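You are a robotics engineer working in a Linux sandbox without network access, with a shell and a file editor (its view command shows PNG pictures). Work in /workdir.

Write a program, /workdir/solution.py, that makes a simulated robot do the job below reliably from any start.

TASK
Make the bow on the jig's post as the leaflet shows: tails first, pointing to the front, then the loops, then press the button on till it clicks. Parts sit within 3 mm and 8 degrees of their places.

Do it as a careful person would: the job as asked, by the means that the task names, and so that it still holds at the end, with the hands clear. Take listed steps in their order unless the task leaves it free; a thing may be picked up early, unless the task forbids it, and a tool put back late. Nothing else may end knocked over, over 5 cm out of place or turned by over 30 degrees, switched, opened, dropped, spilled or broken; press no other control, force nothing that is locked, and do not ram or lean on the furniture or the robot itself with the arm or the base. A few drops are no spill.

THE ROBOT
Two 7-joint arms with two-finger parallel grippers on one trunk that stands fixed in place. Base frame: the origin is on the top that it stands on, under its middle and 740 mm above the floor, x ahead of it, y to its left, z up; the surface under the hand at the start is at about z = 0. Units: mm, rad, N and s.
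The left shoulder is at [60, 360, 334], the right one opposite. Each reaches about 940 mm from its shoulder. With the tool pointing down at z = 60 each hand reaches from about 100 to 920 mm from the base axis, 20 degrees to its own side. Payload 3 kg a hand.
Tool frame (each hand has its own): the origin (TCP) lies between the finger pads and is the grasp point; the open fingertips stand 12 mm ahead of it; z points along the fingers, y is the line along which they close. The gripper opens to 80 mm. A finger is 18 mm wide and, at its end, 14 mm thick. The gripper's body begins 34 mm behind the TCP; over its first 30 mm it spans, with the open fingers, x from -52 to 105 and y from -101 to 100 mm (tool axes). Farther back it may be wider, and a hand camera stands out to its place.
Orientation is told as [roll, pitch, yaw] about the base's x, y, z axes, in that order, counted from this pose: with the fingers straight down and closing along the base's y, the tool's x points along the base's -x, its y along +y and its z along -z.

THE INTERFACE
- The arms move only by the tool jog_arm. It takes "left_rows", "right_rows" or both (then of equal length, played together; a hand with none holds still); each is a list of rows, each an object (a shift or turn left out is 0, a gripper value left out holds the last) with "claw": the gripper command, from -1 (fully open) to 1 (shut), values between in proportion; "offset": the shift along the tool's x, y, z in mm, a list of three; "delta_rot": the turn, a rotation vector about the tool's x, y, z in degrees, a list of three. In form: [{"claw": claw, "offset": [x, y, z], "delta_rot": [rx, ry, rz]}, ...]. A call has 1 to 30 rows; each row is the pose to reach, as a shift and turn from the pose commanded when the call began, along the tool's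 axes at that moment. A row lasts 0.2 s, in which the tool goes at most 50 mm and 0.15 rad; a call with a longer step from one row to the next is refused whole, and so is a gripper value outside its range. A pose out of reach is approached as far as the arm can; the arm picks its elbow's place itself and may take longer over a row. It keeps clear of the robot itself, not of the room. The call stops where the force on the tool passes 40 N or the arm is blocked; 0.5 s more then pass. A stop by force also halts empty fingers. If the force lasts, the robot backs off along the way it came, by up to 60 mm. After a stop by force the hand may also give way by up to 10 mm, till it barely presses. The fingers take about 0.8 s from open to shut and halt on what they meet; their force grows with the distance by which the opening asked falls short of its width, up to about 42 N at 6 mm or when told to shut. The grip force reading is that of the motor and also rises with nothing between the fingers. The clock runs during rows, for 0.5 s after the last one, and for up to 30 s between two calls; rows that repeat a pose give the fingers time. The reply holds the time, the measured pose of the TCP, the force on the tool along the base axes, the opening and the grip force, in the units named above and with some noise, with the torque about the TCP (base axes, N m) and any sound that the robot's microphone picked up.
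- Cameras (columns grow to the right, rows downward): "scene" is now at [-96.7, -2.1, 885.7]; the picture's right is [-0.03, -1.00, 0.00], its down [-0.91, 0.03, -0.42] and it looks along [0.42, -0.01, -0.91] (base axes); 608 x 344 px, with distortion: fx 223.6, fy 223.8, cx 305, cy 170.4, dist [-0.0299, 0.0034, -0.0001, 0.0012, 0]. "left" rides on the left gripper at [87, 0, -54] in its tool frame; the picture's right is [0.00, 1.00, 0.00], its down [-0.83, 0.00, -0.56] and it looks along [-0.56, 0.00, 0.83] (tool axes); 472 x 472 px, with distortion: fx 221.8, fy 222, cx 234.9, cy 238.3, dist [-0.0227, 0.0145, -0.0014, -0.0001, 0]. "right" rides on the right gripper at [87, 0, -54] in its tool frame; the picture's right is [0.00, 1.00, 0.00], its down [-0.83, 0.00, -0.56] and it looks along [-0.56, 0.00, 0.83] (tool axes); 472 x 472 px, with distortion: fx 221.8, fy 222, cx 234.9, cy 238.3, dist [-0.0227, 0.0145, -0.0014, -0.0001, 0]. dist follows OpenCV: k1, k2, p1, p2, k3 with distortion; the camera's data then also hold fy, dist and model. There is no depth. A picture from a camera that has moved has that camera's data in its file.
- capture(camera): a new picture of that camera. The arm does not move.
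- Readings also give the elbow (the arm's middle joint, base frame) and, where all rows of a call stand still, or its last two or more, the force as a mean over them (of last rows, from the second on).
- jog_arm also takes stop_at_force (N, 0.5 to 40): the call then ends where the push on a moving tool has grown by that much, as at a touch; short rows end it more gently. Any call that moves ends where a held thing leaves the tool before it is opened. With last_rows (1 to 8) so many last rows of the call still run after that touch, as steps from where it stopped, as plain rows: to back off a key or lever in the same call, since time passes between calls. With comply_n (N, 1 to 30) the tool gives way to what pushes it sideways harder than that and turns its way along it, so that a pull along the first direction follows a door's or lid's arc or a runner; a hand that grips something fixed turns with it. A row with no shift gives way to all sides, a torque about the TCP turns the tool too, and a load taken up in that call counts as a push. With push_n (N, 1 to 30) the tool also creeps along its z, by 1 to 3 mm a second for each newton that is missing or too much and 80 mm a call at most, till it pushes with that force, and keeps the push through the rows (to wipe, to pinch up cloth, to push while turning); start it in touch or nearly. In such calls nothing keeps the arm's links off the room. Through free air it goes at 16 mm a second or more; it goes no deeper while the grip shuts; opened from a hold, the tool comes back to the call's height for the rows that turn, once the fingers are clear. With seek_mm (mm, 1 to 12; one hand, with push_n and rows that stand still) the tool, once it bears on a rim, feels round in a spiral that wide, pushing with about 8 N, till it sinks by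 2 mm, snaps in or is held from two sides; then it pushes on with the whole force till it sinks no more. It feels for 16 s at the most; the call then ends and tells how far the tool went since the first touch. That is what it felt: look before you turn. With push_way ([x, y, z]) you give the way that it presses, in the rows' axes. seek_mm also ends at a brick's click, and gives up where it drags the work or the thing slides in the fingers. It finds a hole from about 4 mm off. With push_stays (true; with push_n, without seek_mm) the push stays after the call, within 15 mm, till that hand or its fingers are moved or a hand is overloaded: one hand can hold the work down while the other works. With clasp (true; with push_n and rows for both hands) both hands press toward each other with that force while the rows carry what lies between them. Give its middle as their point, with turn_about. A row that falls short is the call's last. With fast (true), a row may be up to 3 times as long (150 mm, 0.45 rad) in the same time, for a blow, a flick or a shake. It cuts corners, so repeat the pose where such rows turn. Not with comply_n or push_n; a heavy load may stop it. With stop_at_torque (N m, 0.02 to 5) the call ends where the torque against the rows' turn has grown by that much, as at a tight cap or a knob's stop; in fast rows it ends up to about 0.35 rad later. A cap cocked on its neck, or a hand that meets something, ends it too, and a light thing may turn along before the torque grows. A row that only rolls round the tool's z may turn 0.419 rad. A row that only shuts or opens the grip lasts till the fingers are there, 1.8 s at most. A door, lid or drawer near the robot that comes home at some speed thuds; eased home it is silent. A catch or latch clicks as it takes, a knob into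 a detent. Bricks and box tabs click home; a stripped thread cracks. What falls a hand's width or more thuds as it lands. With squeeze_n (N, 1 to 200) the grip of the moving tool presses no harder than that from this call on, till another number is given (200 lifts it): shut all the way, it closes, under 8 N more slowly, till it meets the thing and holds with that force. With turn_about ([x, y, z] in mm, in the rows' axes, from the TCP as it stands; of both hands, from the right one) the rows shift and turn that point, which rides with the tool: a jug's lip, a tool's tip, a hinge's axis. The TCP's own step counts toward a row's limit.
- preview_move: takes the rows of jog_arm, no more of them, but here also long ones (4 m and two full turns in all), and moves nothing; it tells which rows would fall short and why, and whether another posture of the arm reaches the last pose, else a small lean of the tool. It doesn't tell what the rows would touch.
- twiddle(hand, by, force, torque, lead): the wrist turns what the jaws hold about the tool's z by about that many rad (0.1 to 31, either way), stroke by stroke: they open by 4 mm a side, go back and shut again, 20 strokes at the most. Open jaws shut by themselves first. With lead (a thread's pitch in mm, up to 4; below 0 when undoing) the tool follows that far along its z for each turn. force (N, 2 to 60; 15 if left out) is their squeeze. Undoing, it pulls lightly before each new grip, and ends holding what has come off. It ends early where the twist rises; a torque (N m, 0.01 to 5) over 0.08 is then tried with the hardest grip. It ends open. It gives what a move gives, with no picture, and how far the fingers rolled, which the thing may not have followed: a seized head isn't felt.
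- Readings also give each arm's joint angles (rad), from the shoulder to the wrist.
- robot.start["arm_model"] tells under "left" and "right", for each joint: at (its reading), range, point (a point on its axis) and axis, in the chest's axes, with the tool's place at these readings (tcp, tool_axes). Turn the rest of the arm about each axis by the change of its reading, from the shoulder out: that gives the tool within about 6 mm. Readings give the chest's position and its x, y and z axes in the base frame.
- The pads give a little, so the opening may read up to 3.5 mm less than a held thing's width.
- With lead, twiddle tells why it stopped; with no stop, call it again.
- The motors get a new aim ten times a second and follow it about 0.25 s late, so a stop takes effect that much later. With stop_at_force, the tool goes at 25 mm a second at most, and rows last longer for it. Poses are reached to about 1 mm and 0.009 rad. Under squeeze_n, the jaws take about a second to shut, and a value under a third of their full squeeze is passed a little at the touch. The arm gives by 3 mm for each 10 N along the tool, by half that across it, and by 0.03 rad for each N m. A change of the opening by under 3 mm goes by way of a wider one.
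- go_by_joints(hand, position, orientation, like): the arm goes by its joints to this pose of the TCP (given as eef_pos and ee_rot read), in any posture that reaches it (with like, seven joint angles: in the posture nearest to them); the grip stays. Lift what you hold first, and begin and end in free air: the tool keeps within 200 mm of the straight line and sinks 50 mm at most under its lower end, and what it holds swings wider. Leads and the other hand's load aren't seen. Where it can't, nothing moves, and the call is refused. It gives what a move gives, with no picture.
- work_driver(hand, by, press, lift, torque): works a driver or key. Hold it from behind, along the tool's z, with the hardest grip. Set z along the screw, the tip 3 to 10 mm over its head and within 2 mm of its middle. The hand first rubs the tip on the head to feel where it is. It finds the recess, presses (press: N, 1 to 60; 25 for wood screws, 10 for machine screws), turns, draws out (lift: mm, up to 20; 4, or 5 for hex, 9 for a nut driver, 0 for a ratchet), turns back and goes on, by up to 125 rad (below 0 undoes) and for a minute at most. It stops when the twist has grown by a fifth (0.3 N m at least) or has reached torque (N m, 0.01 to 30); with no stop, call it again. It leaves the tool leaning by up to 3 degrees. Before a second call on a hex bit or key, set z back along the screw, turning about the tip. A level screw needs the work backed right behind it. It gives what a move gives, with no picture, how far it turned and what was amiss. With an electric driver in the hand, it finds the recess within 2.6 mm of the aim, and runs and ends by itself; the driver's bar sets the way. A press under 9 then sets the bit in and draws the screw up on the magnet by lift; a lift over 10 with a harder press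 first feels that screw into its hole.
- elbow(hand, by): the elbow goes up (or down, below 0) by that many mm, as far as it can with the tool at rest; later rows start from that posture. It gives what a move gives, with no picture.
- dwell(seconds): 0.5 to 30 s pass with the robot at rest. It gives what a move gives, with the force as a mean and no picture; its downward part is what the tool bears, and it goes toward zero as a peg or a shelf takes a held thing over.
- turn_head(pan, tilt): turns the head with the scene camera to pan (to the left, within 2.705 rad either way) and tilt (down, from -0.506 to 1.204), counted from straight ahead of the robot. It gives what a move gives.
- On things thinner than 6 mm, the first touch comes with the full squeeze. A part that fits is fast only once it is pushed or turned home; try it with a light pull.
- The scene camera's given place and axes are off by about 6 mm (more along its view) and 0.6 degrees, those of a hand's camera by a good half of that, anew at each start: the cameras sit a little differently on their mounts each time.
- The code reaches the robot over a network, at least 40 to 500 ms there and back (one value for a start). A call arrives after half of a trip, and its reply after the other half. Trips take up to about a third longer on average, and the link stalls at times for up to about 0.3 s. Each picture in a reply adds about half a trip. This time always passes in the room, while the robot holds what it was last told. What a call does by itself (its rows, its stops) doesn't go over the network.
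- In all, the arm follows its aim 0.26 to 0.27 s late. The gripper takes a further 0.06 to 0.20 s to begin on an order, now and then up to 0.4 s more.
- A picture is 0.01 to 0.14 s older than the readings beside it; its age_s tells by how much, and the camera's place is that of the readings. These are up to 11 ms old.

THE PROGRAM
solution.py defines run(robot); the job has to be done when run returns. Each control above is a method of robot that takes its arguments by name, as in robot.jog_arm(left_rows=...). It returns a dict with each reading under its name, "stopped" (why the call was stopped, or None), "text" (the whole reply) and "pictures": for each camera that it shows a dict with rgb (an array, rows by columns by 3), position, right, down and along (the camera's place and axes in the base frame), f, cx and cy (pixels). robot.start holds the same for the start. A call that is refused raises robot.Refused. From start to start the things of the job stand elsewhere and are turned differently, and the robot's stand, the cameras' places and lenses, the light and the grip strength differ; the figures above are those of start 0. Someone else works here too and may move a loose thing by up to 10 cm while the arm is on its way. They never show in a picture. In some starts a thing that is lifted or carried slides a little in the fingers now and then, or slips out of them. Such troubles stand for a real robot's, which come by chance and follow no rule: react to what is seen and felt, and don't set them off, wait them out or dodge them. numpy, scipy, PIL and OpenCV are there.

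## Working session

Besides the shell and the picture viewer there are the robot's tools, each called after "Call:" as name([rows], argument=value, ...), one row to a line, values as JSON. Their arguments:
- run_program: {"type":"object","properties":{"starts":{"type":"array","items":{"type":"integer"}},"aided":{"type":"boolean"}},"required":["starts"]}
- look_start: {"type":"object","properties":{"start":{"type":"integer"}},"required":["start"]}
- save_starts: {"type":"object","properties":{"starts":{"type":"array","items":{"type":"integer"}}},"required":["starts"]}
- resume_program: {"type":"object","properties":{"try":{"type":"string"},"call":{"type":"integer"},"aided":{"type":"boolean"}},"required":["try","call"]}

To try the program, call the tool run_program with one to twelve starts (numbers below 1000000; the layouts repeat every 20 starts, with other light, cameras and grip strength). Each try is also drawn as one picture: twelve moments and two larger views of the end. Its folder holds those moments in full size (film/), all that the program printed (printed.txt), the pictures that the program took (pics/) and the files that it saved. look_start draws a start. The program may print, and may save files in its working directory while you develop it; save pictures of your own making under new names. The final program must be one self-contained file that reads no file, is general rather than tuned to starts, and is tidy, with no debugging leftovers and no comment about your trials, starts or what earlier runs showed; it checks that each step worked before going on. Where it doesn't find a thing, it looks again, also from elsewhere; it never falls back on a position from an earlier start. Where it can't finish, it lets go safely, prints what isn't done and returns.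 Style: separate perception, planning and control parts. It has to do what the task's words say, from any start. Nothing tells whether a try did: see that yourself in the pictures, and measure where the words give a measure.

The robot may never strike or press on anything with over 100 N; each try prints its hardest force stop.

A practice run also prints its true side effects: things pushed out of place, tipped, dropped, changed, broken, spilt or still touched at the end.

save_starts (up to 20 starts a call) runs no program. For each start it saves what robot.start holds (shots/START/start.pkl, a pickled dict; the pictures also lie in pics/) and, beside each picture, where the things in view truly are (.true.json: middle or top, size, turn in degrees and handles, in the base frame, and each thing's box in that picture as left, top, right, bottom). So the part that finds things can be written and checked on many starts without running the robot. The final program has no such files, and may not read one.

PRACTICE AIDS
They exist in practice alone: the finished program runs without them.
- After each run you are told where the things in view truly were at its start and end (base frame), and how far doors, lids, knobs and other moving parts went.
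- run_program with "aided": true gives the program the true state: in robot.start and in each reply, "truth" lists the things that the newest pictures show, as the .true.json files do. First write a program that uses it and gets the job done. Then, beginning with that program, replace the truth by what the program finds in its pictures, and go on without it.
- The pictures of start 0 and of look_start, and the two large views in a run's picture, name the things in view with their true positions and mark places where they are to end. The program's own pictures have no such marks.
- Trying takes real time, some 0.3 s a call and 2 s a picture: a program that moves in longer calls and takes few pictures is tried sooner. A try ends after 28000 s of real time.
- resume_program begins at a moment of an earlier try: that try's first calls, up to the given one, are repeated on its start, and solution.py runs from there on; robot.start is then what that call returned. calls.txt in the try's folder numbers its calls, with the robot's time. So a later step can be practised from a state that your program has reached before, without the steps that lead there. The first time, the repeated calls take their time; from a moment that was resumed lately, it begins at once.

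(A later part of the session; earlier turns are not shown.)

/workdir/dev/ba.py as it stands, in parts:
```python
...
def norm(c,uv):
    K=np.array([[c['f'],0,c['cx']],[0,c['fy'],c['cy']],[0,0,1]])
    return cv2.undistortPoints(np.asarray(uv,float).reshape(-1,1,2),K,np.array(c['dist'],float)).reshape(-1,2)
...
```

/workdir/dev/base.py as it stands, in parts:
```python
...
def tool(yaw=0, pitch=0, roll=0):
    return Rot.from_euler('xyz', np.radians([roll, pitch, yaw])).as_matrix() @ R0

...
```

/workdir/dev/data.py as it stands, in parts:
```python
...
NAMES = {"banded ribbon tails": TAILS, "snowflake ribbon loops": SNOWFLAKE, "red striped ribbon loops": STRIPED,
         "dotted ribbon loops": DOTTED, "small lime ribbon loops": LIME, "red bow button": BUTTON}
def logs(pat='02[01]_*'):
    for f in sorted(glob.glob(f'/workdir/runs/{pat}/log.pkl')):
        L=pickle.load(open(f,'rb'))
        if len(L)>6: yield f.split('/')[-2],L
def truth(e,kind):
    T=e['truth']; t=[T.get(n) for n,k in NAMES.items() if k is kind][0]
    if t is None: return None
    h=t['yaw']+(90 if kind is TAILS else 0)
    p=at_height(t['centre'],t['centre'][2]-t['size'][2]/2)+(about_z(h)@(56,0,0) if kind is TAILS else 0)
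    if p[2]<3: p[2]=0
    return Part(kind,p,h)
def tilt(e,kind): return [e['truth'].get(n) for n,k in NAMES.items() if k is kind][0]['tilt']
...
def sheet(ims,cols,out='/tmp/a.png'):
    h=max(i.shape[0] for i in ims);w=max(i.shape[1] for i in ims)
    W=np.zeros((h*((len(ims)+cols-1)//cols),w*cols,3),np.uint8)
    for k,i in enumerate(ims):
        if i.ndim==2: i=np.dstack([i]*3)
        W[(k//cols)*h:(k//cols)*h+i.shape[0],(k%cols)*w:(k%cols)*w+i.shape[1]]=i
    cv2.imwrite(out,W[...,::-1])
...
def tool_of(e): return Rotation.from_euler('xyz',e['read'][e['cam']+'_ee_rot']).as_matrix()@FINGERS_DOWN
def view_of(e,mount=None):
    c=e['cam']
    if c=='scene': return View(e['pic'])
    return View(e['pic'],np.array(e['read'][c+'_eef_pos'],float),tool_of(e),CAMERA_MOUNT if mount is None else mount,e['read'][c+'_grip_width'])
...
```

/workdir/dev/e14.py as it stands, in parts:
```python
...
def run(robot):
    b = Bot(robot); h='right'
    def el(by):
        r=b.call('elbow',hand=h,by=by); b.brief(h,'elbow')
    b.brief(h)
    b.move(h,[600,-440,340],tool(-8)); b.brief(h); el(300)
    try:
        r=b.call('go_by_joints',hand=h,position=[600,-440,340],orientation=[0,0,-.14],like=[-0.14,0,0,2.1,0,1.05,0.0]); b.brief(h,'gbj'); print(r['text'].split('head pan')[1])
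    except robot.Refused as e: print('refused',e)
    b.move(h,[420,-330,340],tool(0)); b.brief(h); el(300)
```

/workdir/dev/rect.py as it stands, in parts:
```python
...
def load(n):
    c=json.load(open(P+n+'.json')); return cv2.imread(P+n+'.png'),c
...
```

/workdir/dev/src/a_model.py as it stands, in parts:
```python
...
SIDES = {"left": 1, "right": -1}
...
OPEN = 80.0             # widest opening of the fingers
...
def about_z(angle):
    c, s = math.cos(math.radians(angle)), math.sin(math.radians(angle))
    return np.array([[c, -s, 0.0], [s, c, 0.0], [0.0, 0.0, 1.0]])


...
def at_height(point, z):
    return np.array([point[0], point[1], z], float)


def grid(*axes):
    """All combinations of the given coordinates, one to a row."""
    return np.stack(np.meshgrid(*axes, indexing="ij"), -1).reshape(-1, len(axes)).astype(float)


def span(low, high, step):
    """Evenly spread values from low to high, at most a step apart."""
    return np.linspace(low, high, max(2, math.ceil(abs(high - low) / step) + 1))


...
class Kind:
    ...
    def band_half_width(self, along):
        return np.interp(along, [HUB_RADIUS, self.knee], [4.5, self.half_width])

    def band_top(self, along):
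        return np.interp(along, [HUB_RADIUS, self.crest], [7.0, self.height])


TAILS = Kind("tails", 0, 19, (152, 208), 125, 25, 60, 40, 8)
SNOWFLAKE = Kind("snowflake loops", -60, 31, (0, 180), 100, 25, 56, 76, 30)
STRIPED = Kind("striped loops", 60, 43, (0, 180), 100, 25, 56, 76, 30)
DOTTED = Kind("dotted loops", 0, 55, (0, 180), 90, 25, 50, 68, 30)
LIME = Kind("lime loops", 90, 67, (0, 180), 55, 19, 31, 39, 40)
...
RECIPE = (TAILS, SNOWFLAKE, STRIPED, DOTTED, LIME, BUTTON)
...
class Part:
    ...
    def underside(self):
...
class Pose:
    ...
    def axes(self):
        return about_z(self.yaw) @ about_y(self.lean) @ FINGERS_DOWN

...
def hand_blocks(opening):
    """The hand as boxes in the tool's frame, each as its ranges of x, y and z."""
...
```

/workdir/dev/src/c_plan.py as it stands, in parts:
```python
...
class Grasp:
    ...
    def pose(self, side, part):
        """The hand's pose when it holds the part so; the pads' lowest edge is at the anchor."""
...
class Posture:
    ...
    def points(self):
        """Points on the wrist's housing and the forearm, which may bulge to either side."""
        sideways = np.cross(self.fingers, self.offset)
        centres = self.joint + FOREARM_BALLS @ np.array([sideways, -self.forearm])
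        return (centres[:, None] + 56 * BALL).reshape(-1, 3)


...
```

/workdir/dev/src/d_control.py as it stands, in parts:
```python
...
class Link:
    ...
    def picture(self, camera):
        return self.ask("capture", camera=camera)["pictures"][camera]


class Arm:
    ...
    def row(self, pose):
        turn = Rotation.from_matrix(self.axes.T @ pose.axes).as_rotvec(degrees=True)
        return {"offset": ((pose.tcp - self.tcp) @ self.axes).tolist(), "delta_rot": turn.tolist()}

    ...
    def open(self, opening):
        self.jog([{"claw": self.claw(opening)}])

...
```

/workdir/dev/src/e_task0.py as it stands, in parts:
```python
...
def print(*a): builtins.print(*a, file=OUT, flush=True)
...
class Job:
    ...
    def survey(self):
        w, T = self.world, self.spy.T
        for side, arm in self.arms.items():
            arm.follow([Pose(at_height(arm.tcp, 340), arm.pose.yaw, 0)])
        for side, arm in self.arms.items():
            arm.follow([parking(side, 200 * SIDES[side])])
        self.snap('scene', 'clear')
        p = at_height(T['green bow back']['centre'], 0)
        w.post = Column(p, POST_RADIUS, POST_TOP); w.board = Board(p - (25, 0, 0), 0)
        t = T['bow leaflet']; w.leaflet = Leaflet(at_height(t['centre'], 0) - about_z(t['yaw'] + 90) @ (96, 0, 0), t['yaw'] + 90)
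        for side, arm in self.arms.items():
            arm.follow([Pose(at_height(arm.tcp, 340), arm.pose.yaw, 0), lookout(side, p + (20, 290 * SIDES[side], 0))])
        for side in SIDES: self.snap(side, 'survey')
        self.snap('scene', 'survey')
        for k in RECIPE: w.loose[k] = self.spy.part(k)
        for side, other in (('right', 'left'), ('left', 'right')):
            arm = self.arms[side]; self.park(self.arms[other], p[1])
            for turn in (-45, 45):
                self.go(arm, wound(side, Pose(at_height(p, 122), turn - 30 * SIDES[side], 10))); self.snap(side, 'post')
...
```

```bash
cd /workdir/dev; cat > src/b_perception.py <<'E'
# ======================================================================================
# Perception
# ======================================================================================

CAMERA_MOUNT = np.array([86.6, 0.0, -53.6])
PAD_OUTLINE = np.array([(10, 1, 9.4), (10, 8.35, 9.4), (10, 8.35, -4.7), (-8.5, 8.35, -4.7), (-8.5, 1, -4.7)])


def climb(score, start, steps, halvings=5):
    """Walk uphill along the parameters, with ever shorter steps; returns the top and its score.

    The score function takes many sets of parameters at once, one to a row.
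    """
    steps = np.diag(np.array(steps, float))
    steps = steps[steps.any(1)]
    singles = np.vstack([steps, -steps])
    moves = np.vstack([0 * singles[:1], singles, *(a + b for a, b in itertools.combinations(singles, 2))])
    best = np.array(start, float)
    for scale in 0.5 ** np.arange(halvings):
        for _ in range(15):
            scores = score(best + scale * moves)
            best = best + scale * moves[np.argmax(scores)]
            if scores.max() <= scores[0]:
                break
    return best, scores.max()


def ramp(values, low, high):
    return np.clip((values - low) / (high - low), 0, 1)


def blurred(image, sigma):
    return cv2.GaussianBlur(image, (0, 0), sigma)


def sample(image, pixels):
    """The image's values at those pixels; zero outside of it."""
    flat = pixels.reshape(-1, 2).astype(np.float32)
    padded = np.vstack([flat, np.zeros((-len(flat) % 1024, 2), np.float32)]).reshape(-1, 1024, 2)
    values = cv2.remap(image, padded, None, cv2.INTER_LINEAR, borderMode=cv2.BORDER_CONSTANT, borderValue=0)
    return values.reshape(-1, *image.shape[2:])[:len(flat)].reshape(*pixels.shape[:-1], *image.shape[2:])


def placed(points, poses):
    """The points as they lie in each pose, a pose being x, y, z and a heading."""
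    angles = np.radians(poses[:, 3:4])
    x, y, z = points.reshape(-1, 3).T
    turned = np.stack([x * np.cos(angles) - y * np.sin(angles), x * np.sin(angles) + y * np.cos(angles),
                       z + 0 * angles], -1)
    return (turned + poses[:, None, :3]).reshape(len(poses), *points.shape)


@dataclass
class Camera:
    """What is learnt about a camera: its place on the hand, and how the bare table looks to it."""

    mount: np.ndarray
    wood: np.ndarray = None


class View:
    """A picture with the camera that took it; a hand's camera is placed from the hand's pose."""

    def __init__(self, picture, camera, tcp=None, tool=None, opening=OPEN):
        self.camera, self.tcp, self.tool, self.opening = camera, tcp, tool, opening
        self.given_position = np.array(picture["position"], float)
        self.axes = Rotation.from_matrix(np.column_stack([picture[name] for name in ("right", "down", "along")])).as_matrix()
        self.lens = np.array([[picture["f"], 0, picture["cx"]], [0, picture["fy"], picture["cy"]], [0, 0, 1]])
        rgb = np.asarray(picture["rgb"], np.uint8)
        maps = cv2.initUndistortRectifyMap(self.lens, np.array(picture["dist"], float), None, self.lens,
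                                           rgb.shape[1::-1], cv2.CV_32FC1)
        self.rgb = cv2.remap(rgb, *maps, cv2.INTER_CUBIC, borderMode=cv2.BORDER_REPLICATE).astype(np.float32) + 4

    @property
    def position(self):
        return self.given_position if self.tcp is None else self.tcp + self.tool @ self.camera.mount

    def project(self, points):
        local = (points - self.position) @ (self.axes @ self.lens.T)
        return np.clip(local[..., :2] / np.maximum(local[..., 2:], 1e-3), -2000, 2000)

    def at(self, image, points):
        return sample(image, self.project(points))

    def mask(self, solids, margin=0):
        """The pixels covered by these convex solids, each given by its corners."""
        canvas = np.zeros(self.rgb.shape[:2], np.float32)
        for solid in solids:
            if ((solid - self.position) @ self.axes[:, 2]).max() > 0:
                hull = cv2.convexHull(np.round(16 * self.project(solid)).astype(np.int32))
                cv2.fillConvexPoly(canvas, hull, 1.0, cv2.LINE_8, 4)
        return cv2.dilate(canvas, np.ones((2 * margin + 1, 2 * margin + 1)))

    @cached_property
    def open_sight(self):
        """1 where the camera's own hand is not in the way."""
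        blocks = [] if self.tcp is None else [block for block in hand_blocks(self.opening) if block[2][1] > -43]
        return 1 - self.mask([grid(*block) @ self.tool.T + self.tcp for block in blocks], margin=2)

    @cached_property
    def brightness(self):
        return np.log(self.rgb.mean(2))

    @cached_property
    def chroma(self):
        """Rosiness and paleness: logarithms of colour ratios, much the same in light and in shade."""
        red, green, blue = np.log(blurred(self.rgb, 0.7)).transpose(2, 0, 1)
        return np.dstack([red - green + 0.45 * (blue - green), blue - green])

    @cached_property
    def inks(self):
        """How much of each pixel is red, green, white and tan; the bare table is none of them."""
        rosy, pale = (self.chroma - self.camera.wood).transpose(2, 0, 1)
        red = ramp(rosy, 0.12, 0.7)
        green = (1 - red) * np.maximum(ramp(-pale, 0.08, 0.22), ramp(-rosy, 0.05, 0.2))
        white = (1 - red - green) * ramp(pale, 0.08, 0.16)
        tan = (1 - red - green - white) * ramp(rosy, 0.02, 0.05)
        return np.dstack([red, green, white, tan]).astype(np.float32)


def edge_contrast(view, image, edges, gap):
    """Rise of the image across the edges, from their right to their left as the camera sees them."""
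    pixels = view.project(edges)
    along = np.gradient(pixels, axis=-2)
    across = gap * along[..., ::-1] * (1, -1) / (np.linalg.norm(along, axis=-1, keepdims=True) + 1e-9)
    return sample(image, pixels + across) - sample(image, pixels - across)


def edges_between(corners, count=8, trim=0.15):
    """Points along each side of the open polygon, short of its corners."""
    corners, shares = np.asarray(corners, float), np.linspace(trim, 1 - trim, count)[:, None]
    return corners[..., :-1, None, :] + shares * np.diff(corners, axis=-2)[..., None, :]


def find_mount(views):
    """Where the camera truly sits on its hand, from the outlines of the dark finger pads."""
    def contrast(shifts, images, gap):
        total = 0
        for view, image in zip(views, images):
            pad = edges_between(PAD_OUTLINE + (0, view.opening / 2, 0))
            pads = np.vstack([pad, (pad * (1, -1, 1))[:, ::-1]]) - (shifts @ camera_axes.T)[:, None, None]
            rises = edge_contrast(view, image, pads @ view.tool.T + view.tcp, gap)
            total = total + np.tanh(rises / 1.5).mean((1, 2))
        return total

    camera_axes = views[0].tool.T @ views[0].axes
    soft, sharp = ([blurred(view.brightness, sigma) for view in views] for sigma in (1.5, 0.8))
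    shifts = grid(span(-11, 11, 1), span(-11, 11, 1), span(-22, 22, 2))
    shift = shifts[np.argmax(contrast(shifts, soft, 2.2))]
    shift, _ = climb(lambda shifts: contrast(shifts, sharp, 1.2), shift, (0.4, 0.4, 0.8))
    return views[0].camera.mount + camera_axes @ shift


def find_wood(view):
    """The chroma of the bare table: the commonest of the yellowish colours in the picture."""
    colours = view.chroma[(view.open_sight > 0) & (view.chroma[..., 1] < -0.15)]
    wood = np.median(colours, axis=0)
    for _ in range(3):
        wood = np.median(colours[np.argsort(np.linalg.norm((colours - wood) * (3, 1), axis=1))[:len(colours) // 2]], axis=0)
    return wood
E
python - <<'E'
import re
s=open('/workdir/dev/data.py').read()
s=s[:s.index('def view_of')]+'''
def view_of(e,cam):
    c=e['cam']
    if c=='scene': return View(e['pic'],cam)
    return View(e['pic'],cam,np.array(e['read'][c+'_eef_pos'],float),tool_of(e),e['read'][c+'_grip_width'])
def draw(im,uv,col=(0,255,255),sc=1,off=(0,0)):
    for p in uv.reshape(-1,2):
        if np.all(np.abs(p)<1900): cv2.circle(im,tuple(np.round(((p-off+.5)*sc-.5)*16).astype(int)),12,col,-1,cv2.LINE_AA,4)
import os
CAMS=pickle.load(open('/workdir/dev/cams.pkl','rb')) if os.path.exists('/workdir/dev/cams.pkl') else {}
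def cam_of(name,L,c):
    if (name,c) not in CAMS:
        cam=Camera(CAMERA_MOUNT); vs=[view_of(e,cam) for e in L if e['cam']==c and e['tag'] in('start','survey')][:2]
        CAMS[name,c]=(find_mount(vs) if c!='scene' else None,find_wood(vs[-1])); pickle.dump(CAMS,open('/workdir/dev/cams.pkl','wb'))
    return Camera(*CAMS[name,c])
def vw(name,L,e): return view_of(e,cam_of(name,L,e['cam']))
def rgb8(v,g=1): return np.clip((v.rgb-4)*g,0,255).astype(np.uint8)
def inkpic(m): return np.clip(m@np.array([[255,0,0],[0,220,0],[255,255,255],[60,90,255]]),0,255).astype(np.uint8)
'''
open('/workdir/dev/data.py','w').write(s)
E
cat > /tmp/v.py <<'E'
exec(open('/workdir/dev/data.py').read())
M=pickle.load(open('mounts.pkl','rb')); ims=[]; d=[]
for name,L in logs():
    for c in SIDES:
        cam=cam_of(name,L,c)
        if (name,c) in M: d.append(cam.mount-M[name,c])
        e=[e for e in L if e['cam']==c and e['tag']=='survey'][0]
        if c=='left' or len(ims)%4==3: ims.append(cv2.resize(inkpic(vw(name,L,e).inks)[:330],None,fx=.7,fy=.7,interpolation=cv2.INTER_AREA))
print(np.mean(d,0),np.std(d,0)); sheet(ims,5)
E
python /tmp/v.py
```

```text
[ 0.01 -0.03 -0.01] [0.08 0.07 0.08]
```

View /tmp/a.png

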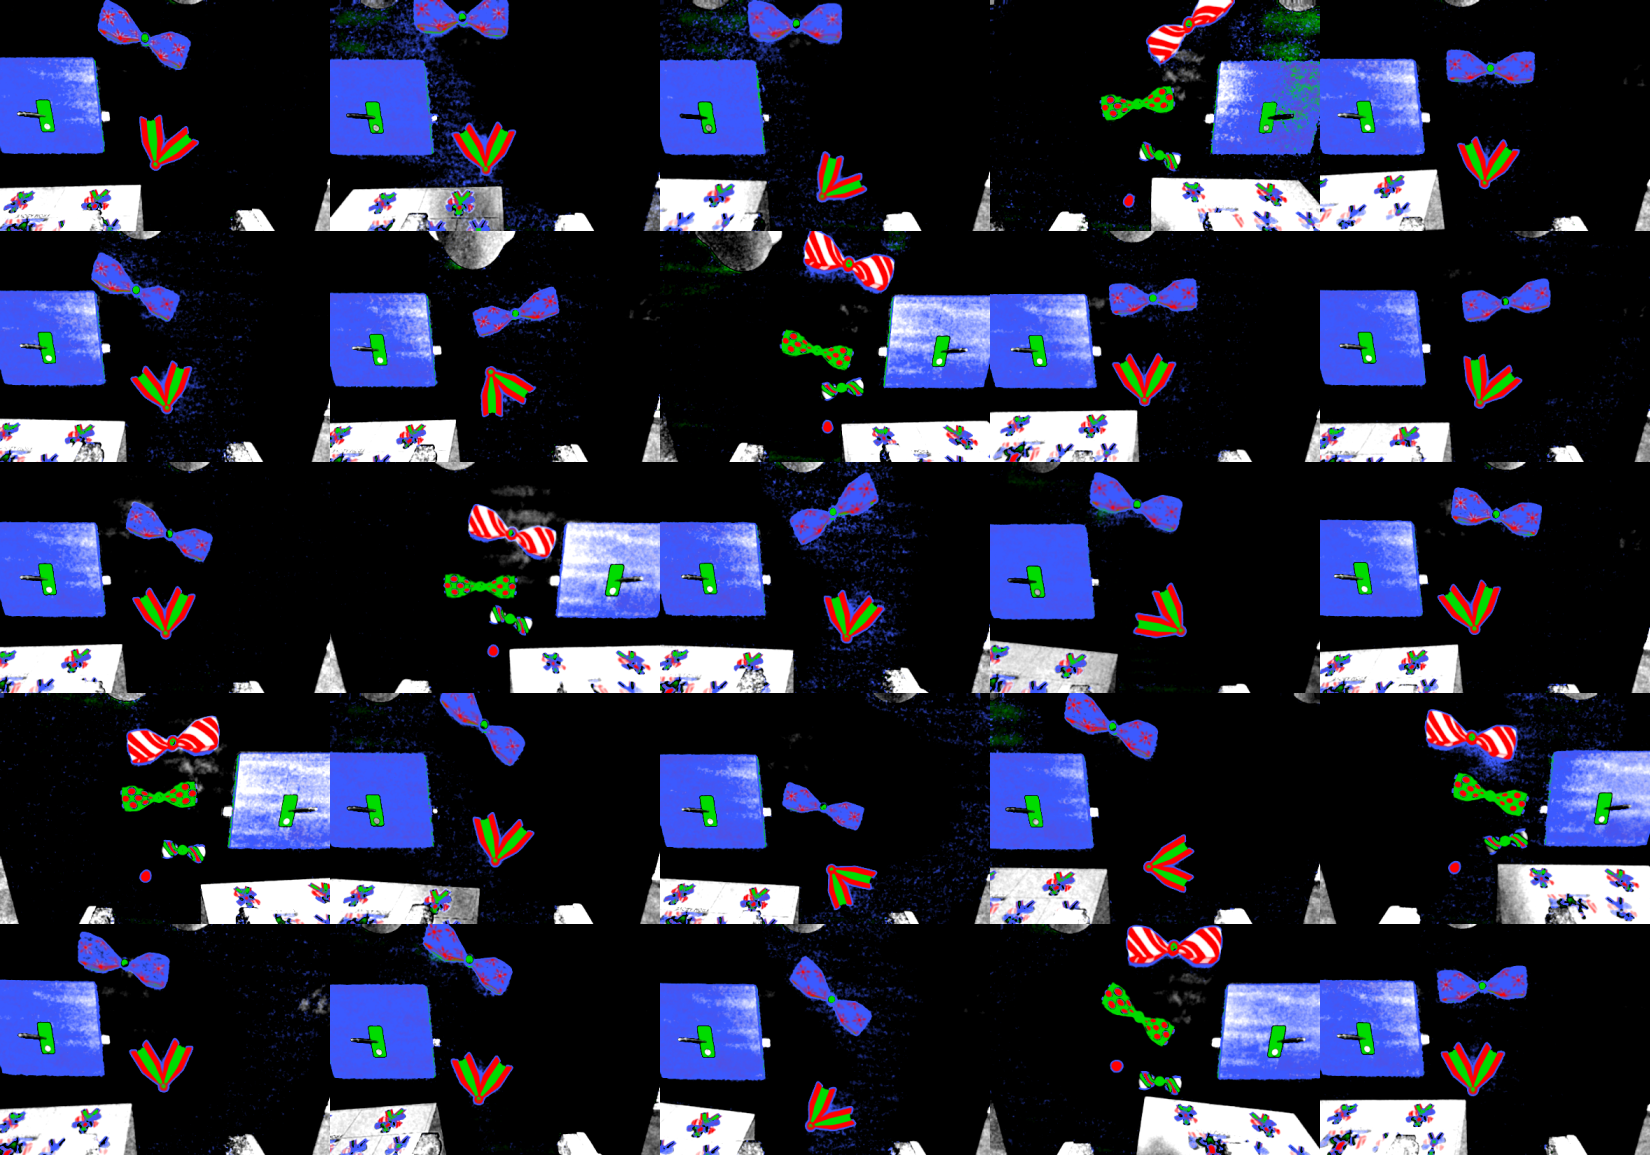

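```bash
cd /workdir/dev; cat > learn.py <<'E'
exec(open('/workdir/dev/data.py').read())
# gather views
V={k:[] for k in RECIPE[:5]}
for name,L in logs():
    n=0
    for e in L:
        if e['cam']=='scene' or not e['tag'].startswith(('hover','shut','lost')): continue
        n+=1
        if n>20: break
        v=None
        for k in V:
            p=truth(e,k)
            if p is None or p.base[2]>0 or tilt(e,k)>1: continue
            v=v or vw(name,L,e)
            d=v.position-p.base
            if np.linalg.norm(d)>300 or np.hypot(*d[:2])>.9*d[2]: continue
            if v.at(v.open_sight,p.underside()).mean()<.4: continue
            m=(np.dstack([blurred(v.inks,.8)[...,:3],v.open_sight])*255).astype(np.uint8)
            V[k].append(dict(m=m,P=v.axes@v.lens.T,c=v.position,pose=np.r_[p.base,p.heading],tag=e['tag'],name=name,tan=(v.inks[...,3]*255).astype(np.uint8)))
print({k.name:len(V[k]) for k in V})
pickle.dump({k.name:V[k] for k in V},open('/tmp/learnV.pkl','wb'))
E
python learn.py
cat > learn2.py <<'E'
exec(open('/workdir/dev/data.py').read())
V=pickle.load(open('/tmp/learnV.pkl','rb'))
out={}; ims=[]
for kind in RECIPE[:5]:
    Vs=V[kind.name]; R=kind.reach
    knots=np.array([.11,.25,.4,.55,.7,.8,.88,.95])*R; knots[0]=11
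    S,U=np.meshgrid(span(14,R*.94,1.5),span(-.92,.92,.06),indexing='ij')
    def surf(q,S=S,U=U):
        z=np.interp(S,knots,q[:8])-q[8]*U**2*np.interp(S,[11,kind.knee],[q[9],1])
        P=np.stack([S,U*kind.band_half_width(S),z],-1)
        return np.stack([P@about_z(b).T for b in kind.bands])
    def look(v,P,d,key='m'):
        W=placed(P,(v['pose']+(d[0],d[1],0,d[2]))[None])[0]; l=(W-v['c'])@v['P']
        return sample(v[key],l[...,:2]/l[...,2:]).astype(np.float32)/255
    D=np.zeros((len(Vs),3)); q=np.r_[kind.band_top(knots)-[0,0,0,0,0,0,2,6],2,0] if kind is not TAILS else np.r_[np.full(8,4.),0,0]
    def stats(q):
        P=surf(q); X=np.array([look(v,P,d) for v,d in zip(Vs,D)]); w=(X[...,3:]>.99)*1.
        if kind is TAILS: mean=(X*w).sum(0)/(w.sum(0)+1e-6)
        else: mean=(X*w).sum((0,1))/(w.sum((0,1))+1e-6)
        return ((X-mean)[...,:3]**2*w).sum()/w.sum(),mean
    for it in range(4):
        for st in (2,1,.5)[min(it,2):]:
          for rep in range(2):
            b=stats(q)[0]
            for i in range(10):
                for sg in (1,-1):
                    t=q.copy(); t[i]+=sg*st*(.3 if i==9 else 1); s=stats(t)[0]
                    if s<b: b,q=s,t; break
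        mean=stats(q)[1]; P=surf(q)
        for i,v in enumerate(Vs):
            def f(ds):
                r=[]
                for d in ds:
                    X=look(v,P,d); w=X[...,3:]>.99; r.append(-((X-mean)[...,:3]**2*w).sum()/w.sum())
                return np.array(r)
            D[i]=climb(f,D[i],(.4,.4,.3),2)[0]
        # keep the mean offset (in the part's frame) at zero
        D[:,2]-=np.median(D[:,2])
    print(kind.name,round(b,4),'knots',knots,'z',q,'offsets sd',D.std(0))
    S2,U2=np.meshgrid(span(11,R+2,.4),span(-1.2,1.2,.016),indexing='ij'); P=surf(q,S2,U2)
    A=0;Wt=0
    for v,d in zip(Vs,D):
        X=look(v,P,d); w=(X[...,3:]>.99)*1.; X[...,3]=look(v,P,d,'tan'); A=A+X*w; Wt=Wt+w
    mean=A/(Wt+1e-6); ims+=[inkpic(m) for m in mean]; out[kind.name]=(knots,q,D)
pickle.dump(out,open('/tmp/learn_out.pkl','wb')); sheet([np.pad(i,((0,0),(0,6),(0,0))) for i in ims],10)
E
time python learn2.py
```

```text
{'tails': 63, 'snowflake loops': 45, 'striped loops': 54, 'dotted loops': 54, 'lime loops': 32}
tails 0.0022 knots [ 11.    31.25  50.    68.75  87.5  100.   110.   118.75] z [ 6.5   6.    7.    6.5   5.5   4.5   3.    2.   -0.5  -1.05] offsets sd [0.43 0.41 0.32]
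snowflake loops 0.0054 knots [11. 25. 40. 55. 70. 80. 88. 95.] z [ 6.5  12.45 17.76 22.57 26.88 28.5  27.5  26.    1.   -1.05] offsets sd [0.4  0.53 0.36]
striped loops 0.0083 knots [11. 25. 40. 55. 70. 80. 88. 95.] z [ 6.   11.95 17.26 22.07 26.88 27.5  27.   23.    2.   -1.05] offsets sd [0.54 0.56 0.36]
dotted loops 0.0193 knots [11.  22.5 36.  49.5 63.  72.  79.2 85.5] z [ 7.5  12.14 18.09 22.54 27.48 28.5  27.5  24.    1.5  -1.2 ] offsets sd [0.31 0.54 0.31]
lime loops 0.0475 knots [11.   13.75 22.   30.25 38.5  44.   48.4  52.25] z [ 7.    9.24 20.46 28.69 36.41 37.5  36.5  35.    1.   -0.6 ] offsets sd [0.4  0.39 0.45]
real	1m56.256s
user	1m52.240s
sys	0m3.187s
```

View /tmp/a.png

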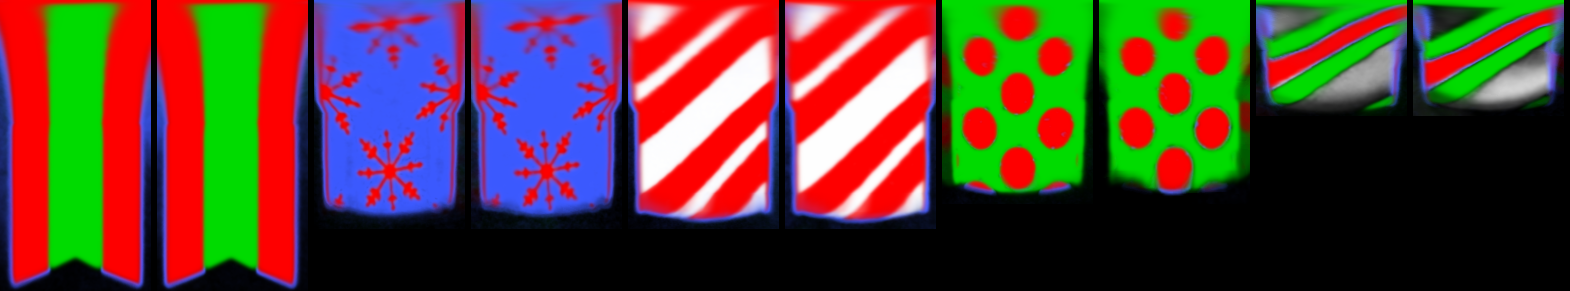

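```bash
cd /workdir/dev; cat > learn3.py <<'E'
exec(open('/workdir/dev/data.py').read())
V=pickle.load(open('/tmp/learnV.pkl','rb')); out=pickle.load(open('/tmp/learn_out.pkl','rb'))
T={}
for kind in RECIPE[:5]:
    Vs=V[kind.name]; R=kind.reach; knots,q,D=out[kind.name]
    S,U=np.meshgrid(np.arange(13,R*.95,.5),np.arange(-.94,.95,.02),indexing='ij')
    z=np.interp(S,knots,q[:8])-1.2*U**2*(kind is not TAILS)
    P=np.stack([S,U*kind.band_half_width(S),z],-1); P=np.stack([P@about_z(b).T for b in kind.bands])
    A=0;Wt=0
    for v,d in zip(Vs,D):
        W=placed(P,(v['pose']+(d[0],d[1],0,d[2]))[None])[0]; l=(W-v['c'])@v['P']; X=sample(v['m'],l[...,:2]/l[...,2:])/255.
        w=X[...,3:]>.99; A=A+(X*w).sum(0); Wt=Wt+w.sum(0)
    m=A/(Wt+1e-6); Y=U*kind.half_width; red=m[...,0]; T[kind.name]=(S,Y,m)
    if kind in (STRIPED,LIME):
        ok=(abs(U)<.85)&(S>16)
        def prof(k):
            t=np.round((S+k*Y)[ok]*2).astype(int); t0=t.min(); n=np.bincount(t-t0)
            p=np.array([np.bincount(t-t0,m[...,c][ok])/np.maximum(n,1) for c in range(3)]).T
            return ((m[...,:2][ok]-p[t-t0,:2])**2).mean(),p,t0
        k=min(np.arange(-1.5,1.5,.01),key=lambda k:prof(k)[0]); e,p,t0=prof(k)
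        print(kind.name,'k',round(k,2),e,[(c,[(i+t0+.5)/2 for i in np.nonzero(np.diff(p[:,c]>.5))[0]],p[0,c]>.5) for c in range(2)],t0/2,(t0+len(p))/2)
    if kind is TAILS: print(Y[0][np.nonzero(np.diff(red[60:180].mean(0)>.5))[0]])
    if kind is DOTTED:
        n,lab,st,c=cv2.connectedComponentsWithStats((red>.5).astype(np.uint8))
        for i in range(1,n): print('dot',S[lab==i].mean().round(1),Y[lab==i].mean().round(1),st[i,2:4]*.25)
S,Y,m=T[SNOWFLAKE.name]
im=cv2.resize((m[...,0]*255).astype(np.uint8),None,fx=5,fy=5,interpolation=cv2.INTER_CUBIC); im=np.dstack([im]*3)
for s in range(20,100,10): cv2.line(im,(0,int((s-13)*10+2)),(500,int((s-13)*10+2)),(0,120,120)); cv2.putText(im,str(s),(0,int((s-13)*10)),0,.4,(0,255,255))
for y in range(-20,30,10): cv2.line(im,(int((y+23.5)*10+2),0),(int((y+23.5)*10+2),900),(0,120,120))
sheet([im],1); pickle.dump(T,open('/tmp/T.pkl','wb'))
E
python learn3.py
```

```text
[-11.5  10.5]
striped loops k 0.93 0.005652647539825377 [(0, [np.float64(5.25), np.float64(22.25), np.float64(29.75), np.float64(47.25), np.float64(66.75), np.float64(83.75), np.float64(91.25), np.float64(107.75)], np.False_), (1, [], np.False_)] -3.0 114.5
dot 20.0 0.1 [6.75 6.5 ]
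dot 33.4 -14.7 [6.5  7.75]
dot 33.2 15.0 [6.75 7.75]
dot 48.1 0.1 [6.5  8.25]
dot 61.9 -15.0 [6.75 8.25]
dot 61.9 15.2 [7.   8.25]
dot 77.8 0.1 [7.   7.75]
dot 84.4 -15.7 [2.75 1.  ]
dot 84.5 15.8 [1.   0.25]
lime loops k 0.73 0.009920328365787994 [(0, [np.float64(24.75), np.float64(32.25)], np.False_), (1, [np.float64(15.25), np.float64(23.25), np.float64(33.75), np.float64(41.75), np.float64(62.75)], np.False_)] 5.0 64.0
```

View /tmp/a.png

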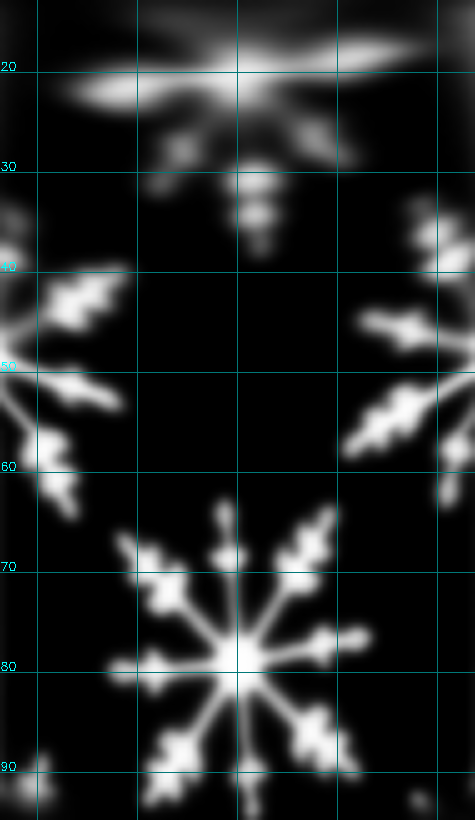

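```bash
cd /workdir/dev; cat > /tmp/v.py <<'E'
exec(open('/workdir/dev/data.py').read())
ims=[]
for z in (17,0):
  A=0;W=0
  for name,L in logs():
    post=at_height(L[-1]['seen']['green bow back']['centre'],0)
    for e in L:
        if e['tag']!='post': continue
        v=vw(name,L,e); Y,X=np.meshgrid(-np.arange(-160,160,.4),-np.arange(-110,150,.4)); P=np.dstack([X,Y,0*X+z])+post
        w=v.at(v.open_sight,P)[...,None]>.99; A=A+v.at(v.rgb,P)*w; W=W+w
  im=np.clip(A/(W+1e-6)*1.5,0,255).astype(np.uint8)
  for x in range(-140,111,20): cv2.putText(im,f'{x}',(0,int((110-x)/.4)+4),0,.4,(0,0,255)); cv2.line(im,(30,int((110-x)/.4)),(300,int((110-x)/.4)),(0,150,255))
  for y in range(-140,141,20): cv2.putText(im,f'{y}',(int((160-y)/.4)-10,12),0,.4,(0,0,255)); cv2.line(im,(int((160-y)/.4),15),(int((160-y)/.4),200),(0,150,255))
  ims.append(im)
sheet(ims,2)
print(L[-1]['seen'].keys()); print({k:L[-1]['seen'][k] for k in L[-1]['seen'] if k not in NAMES})
E
python /tmp/v.py
```

```text
dict_keys(['banded ribbon tails', 'snowflake ribbon loops', 'red striped ribbon loops', 'dotted ribbon loops', 'small lime ribbon loops', 'red bow button', 'bow leaflet', 'green bow back'])
{'bow leaflet': {'name': 'bow leaflet', 'centre': [616.0, 150.0, 133.0], 'size': [420.0, 193.0, 265.0], 'yaw': -89.0, 'tilt': 0, 'foot_top_z': [0.0, 265.0]}, 'green bow back': {'name': 'green bow back', 'centre': [360.0, 120.0, 51.0], 'size': [30.0, 70.0, 81.0], 'yaw': -90.0, 'tilt': 0, 'foot_top_z': [10.0, 91.0]}}
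```

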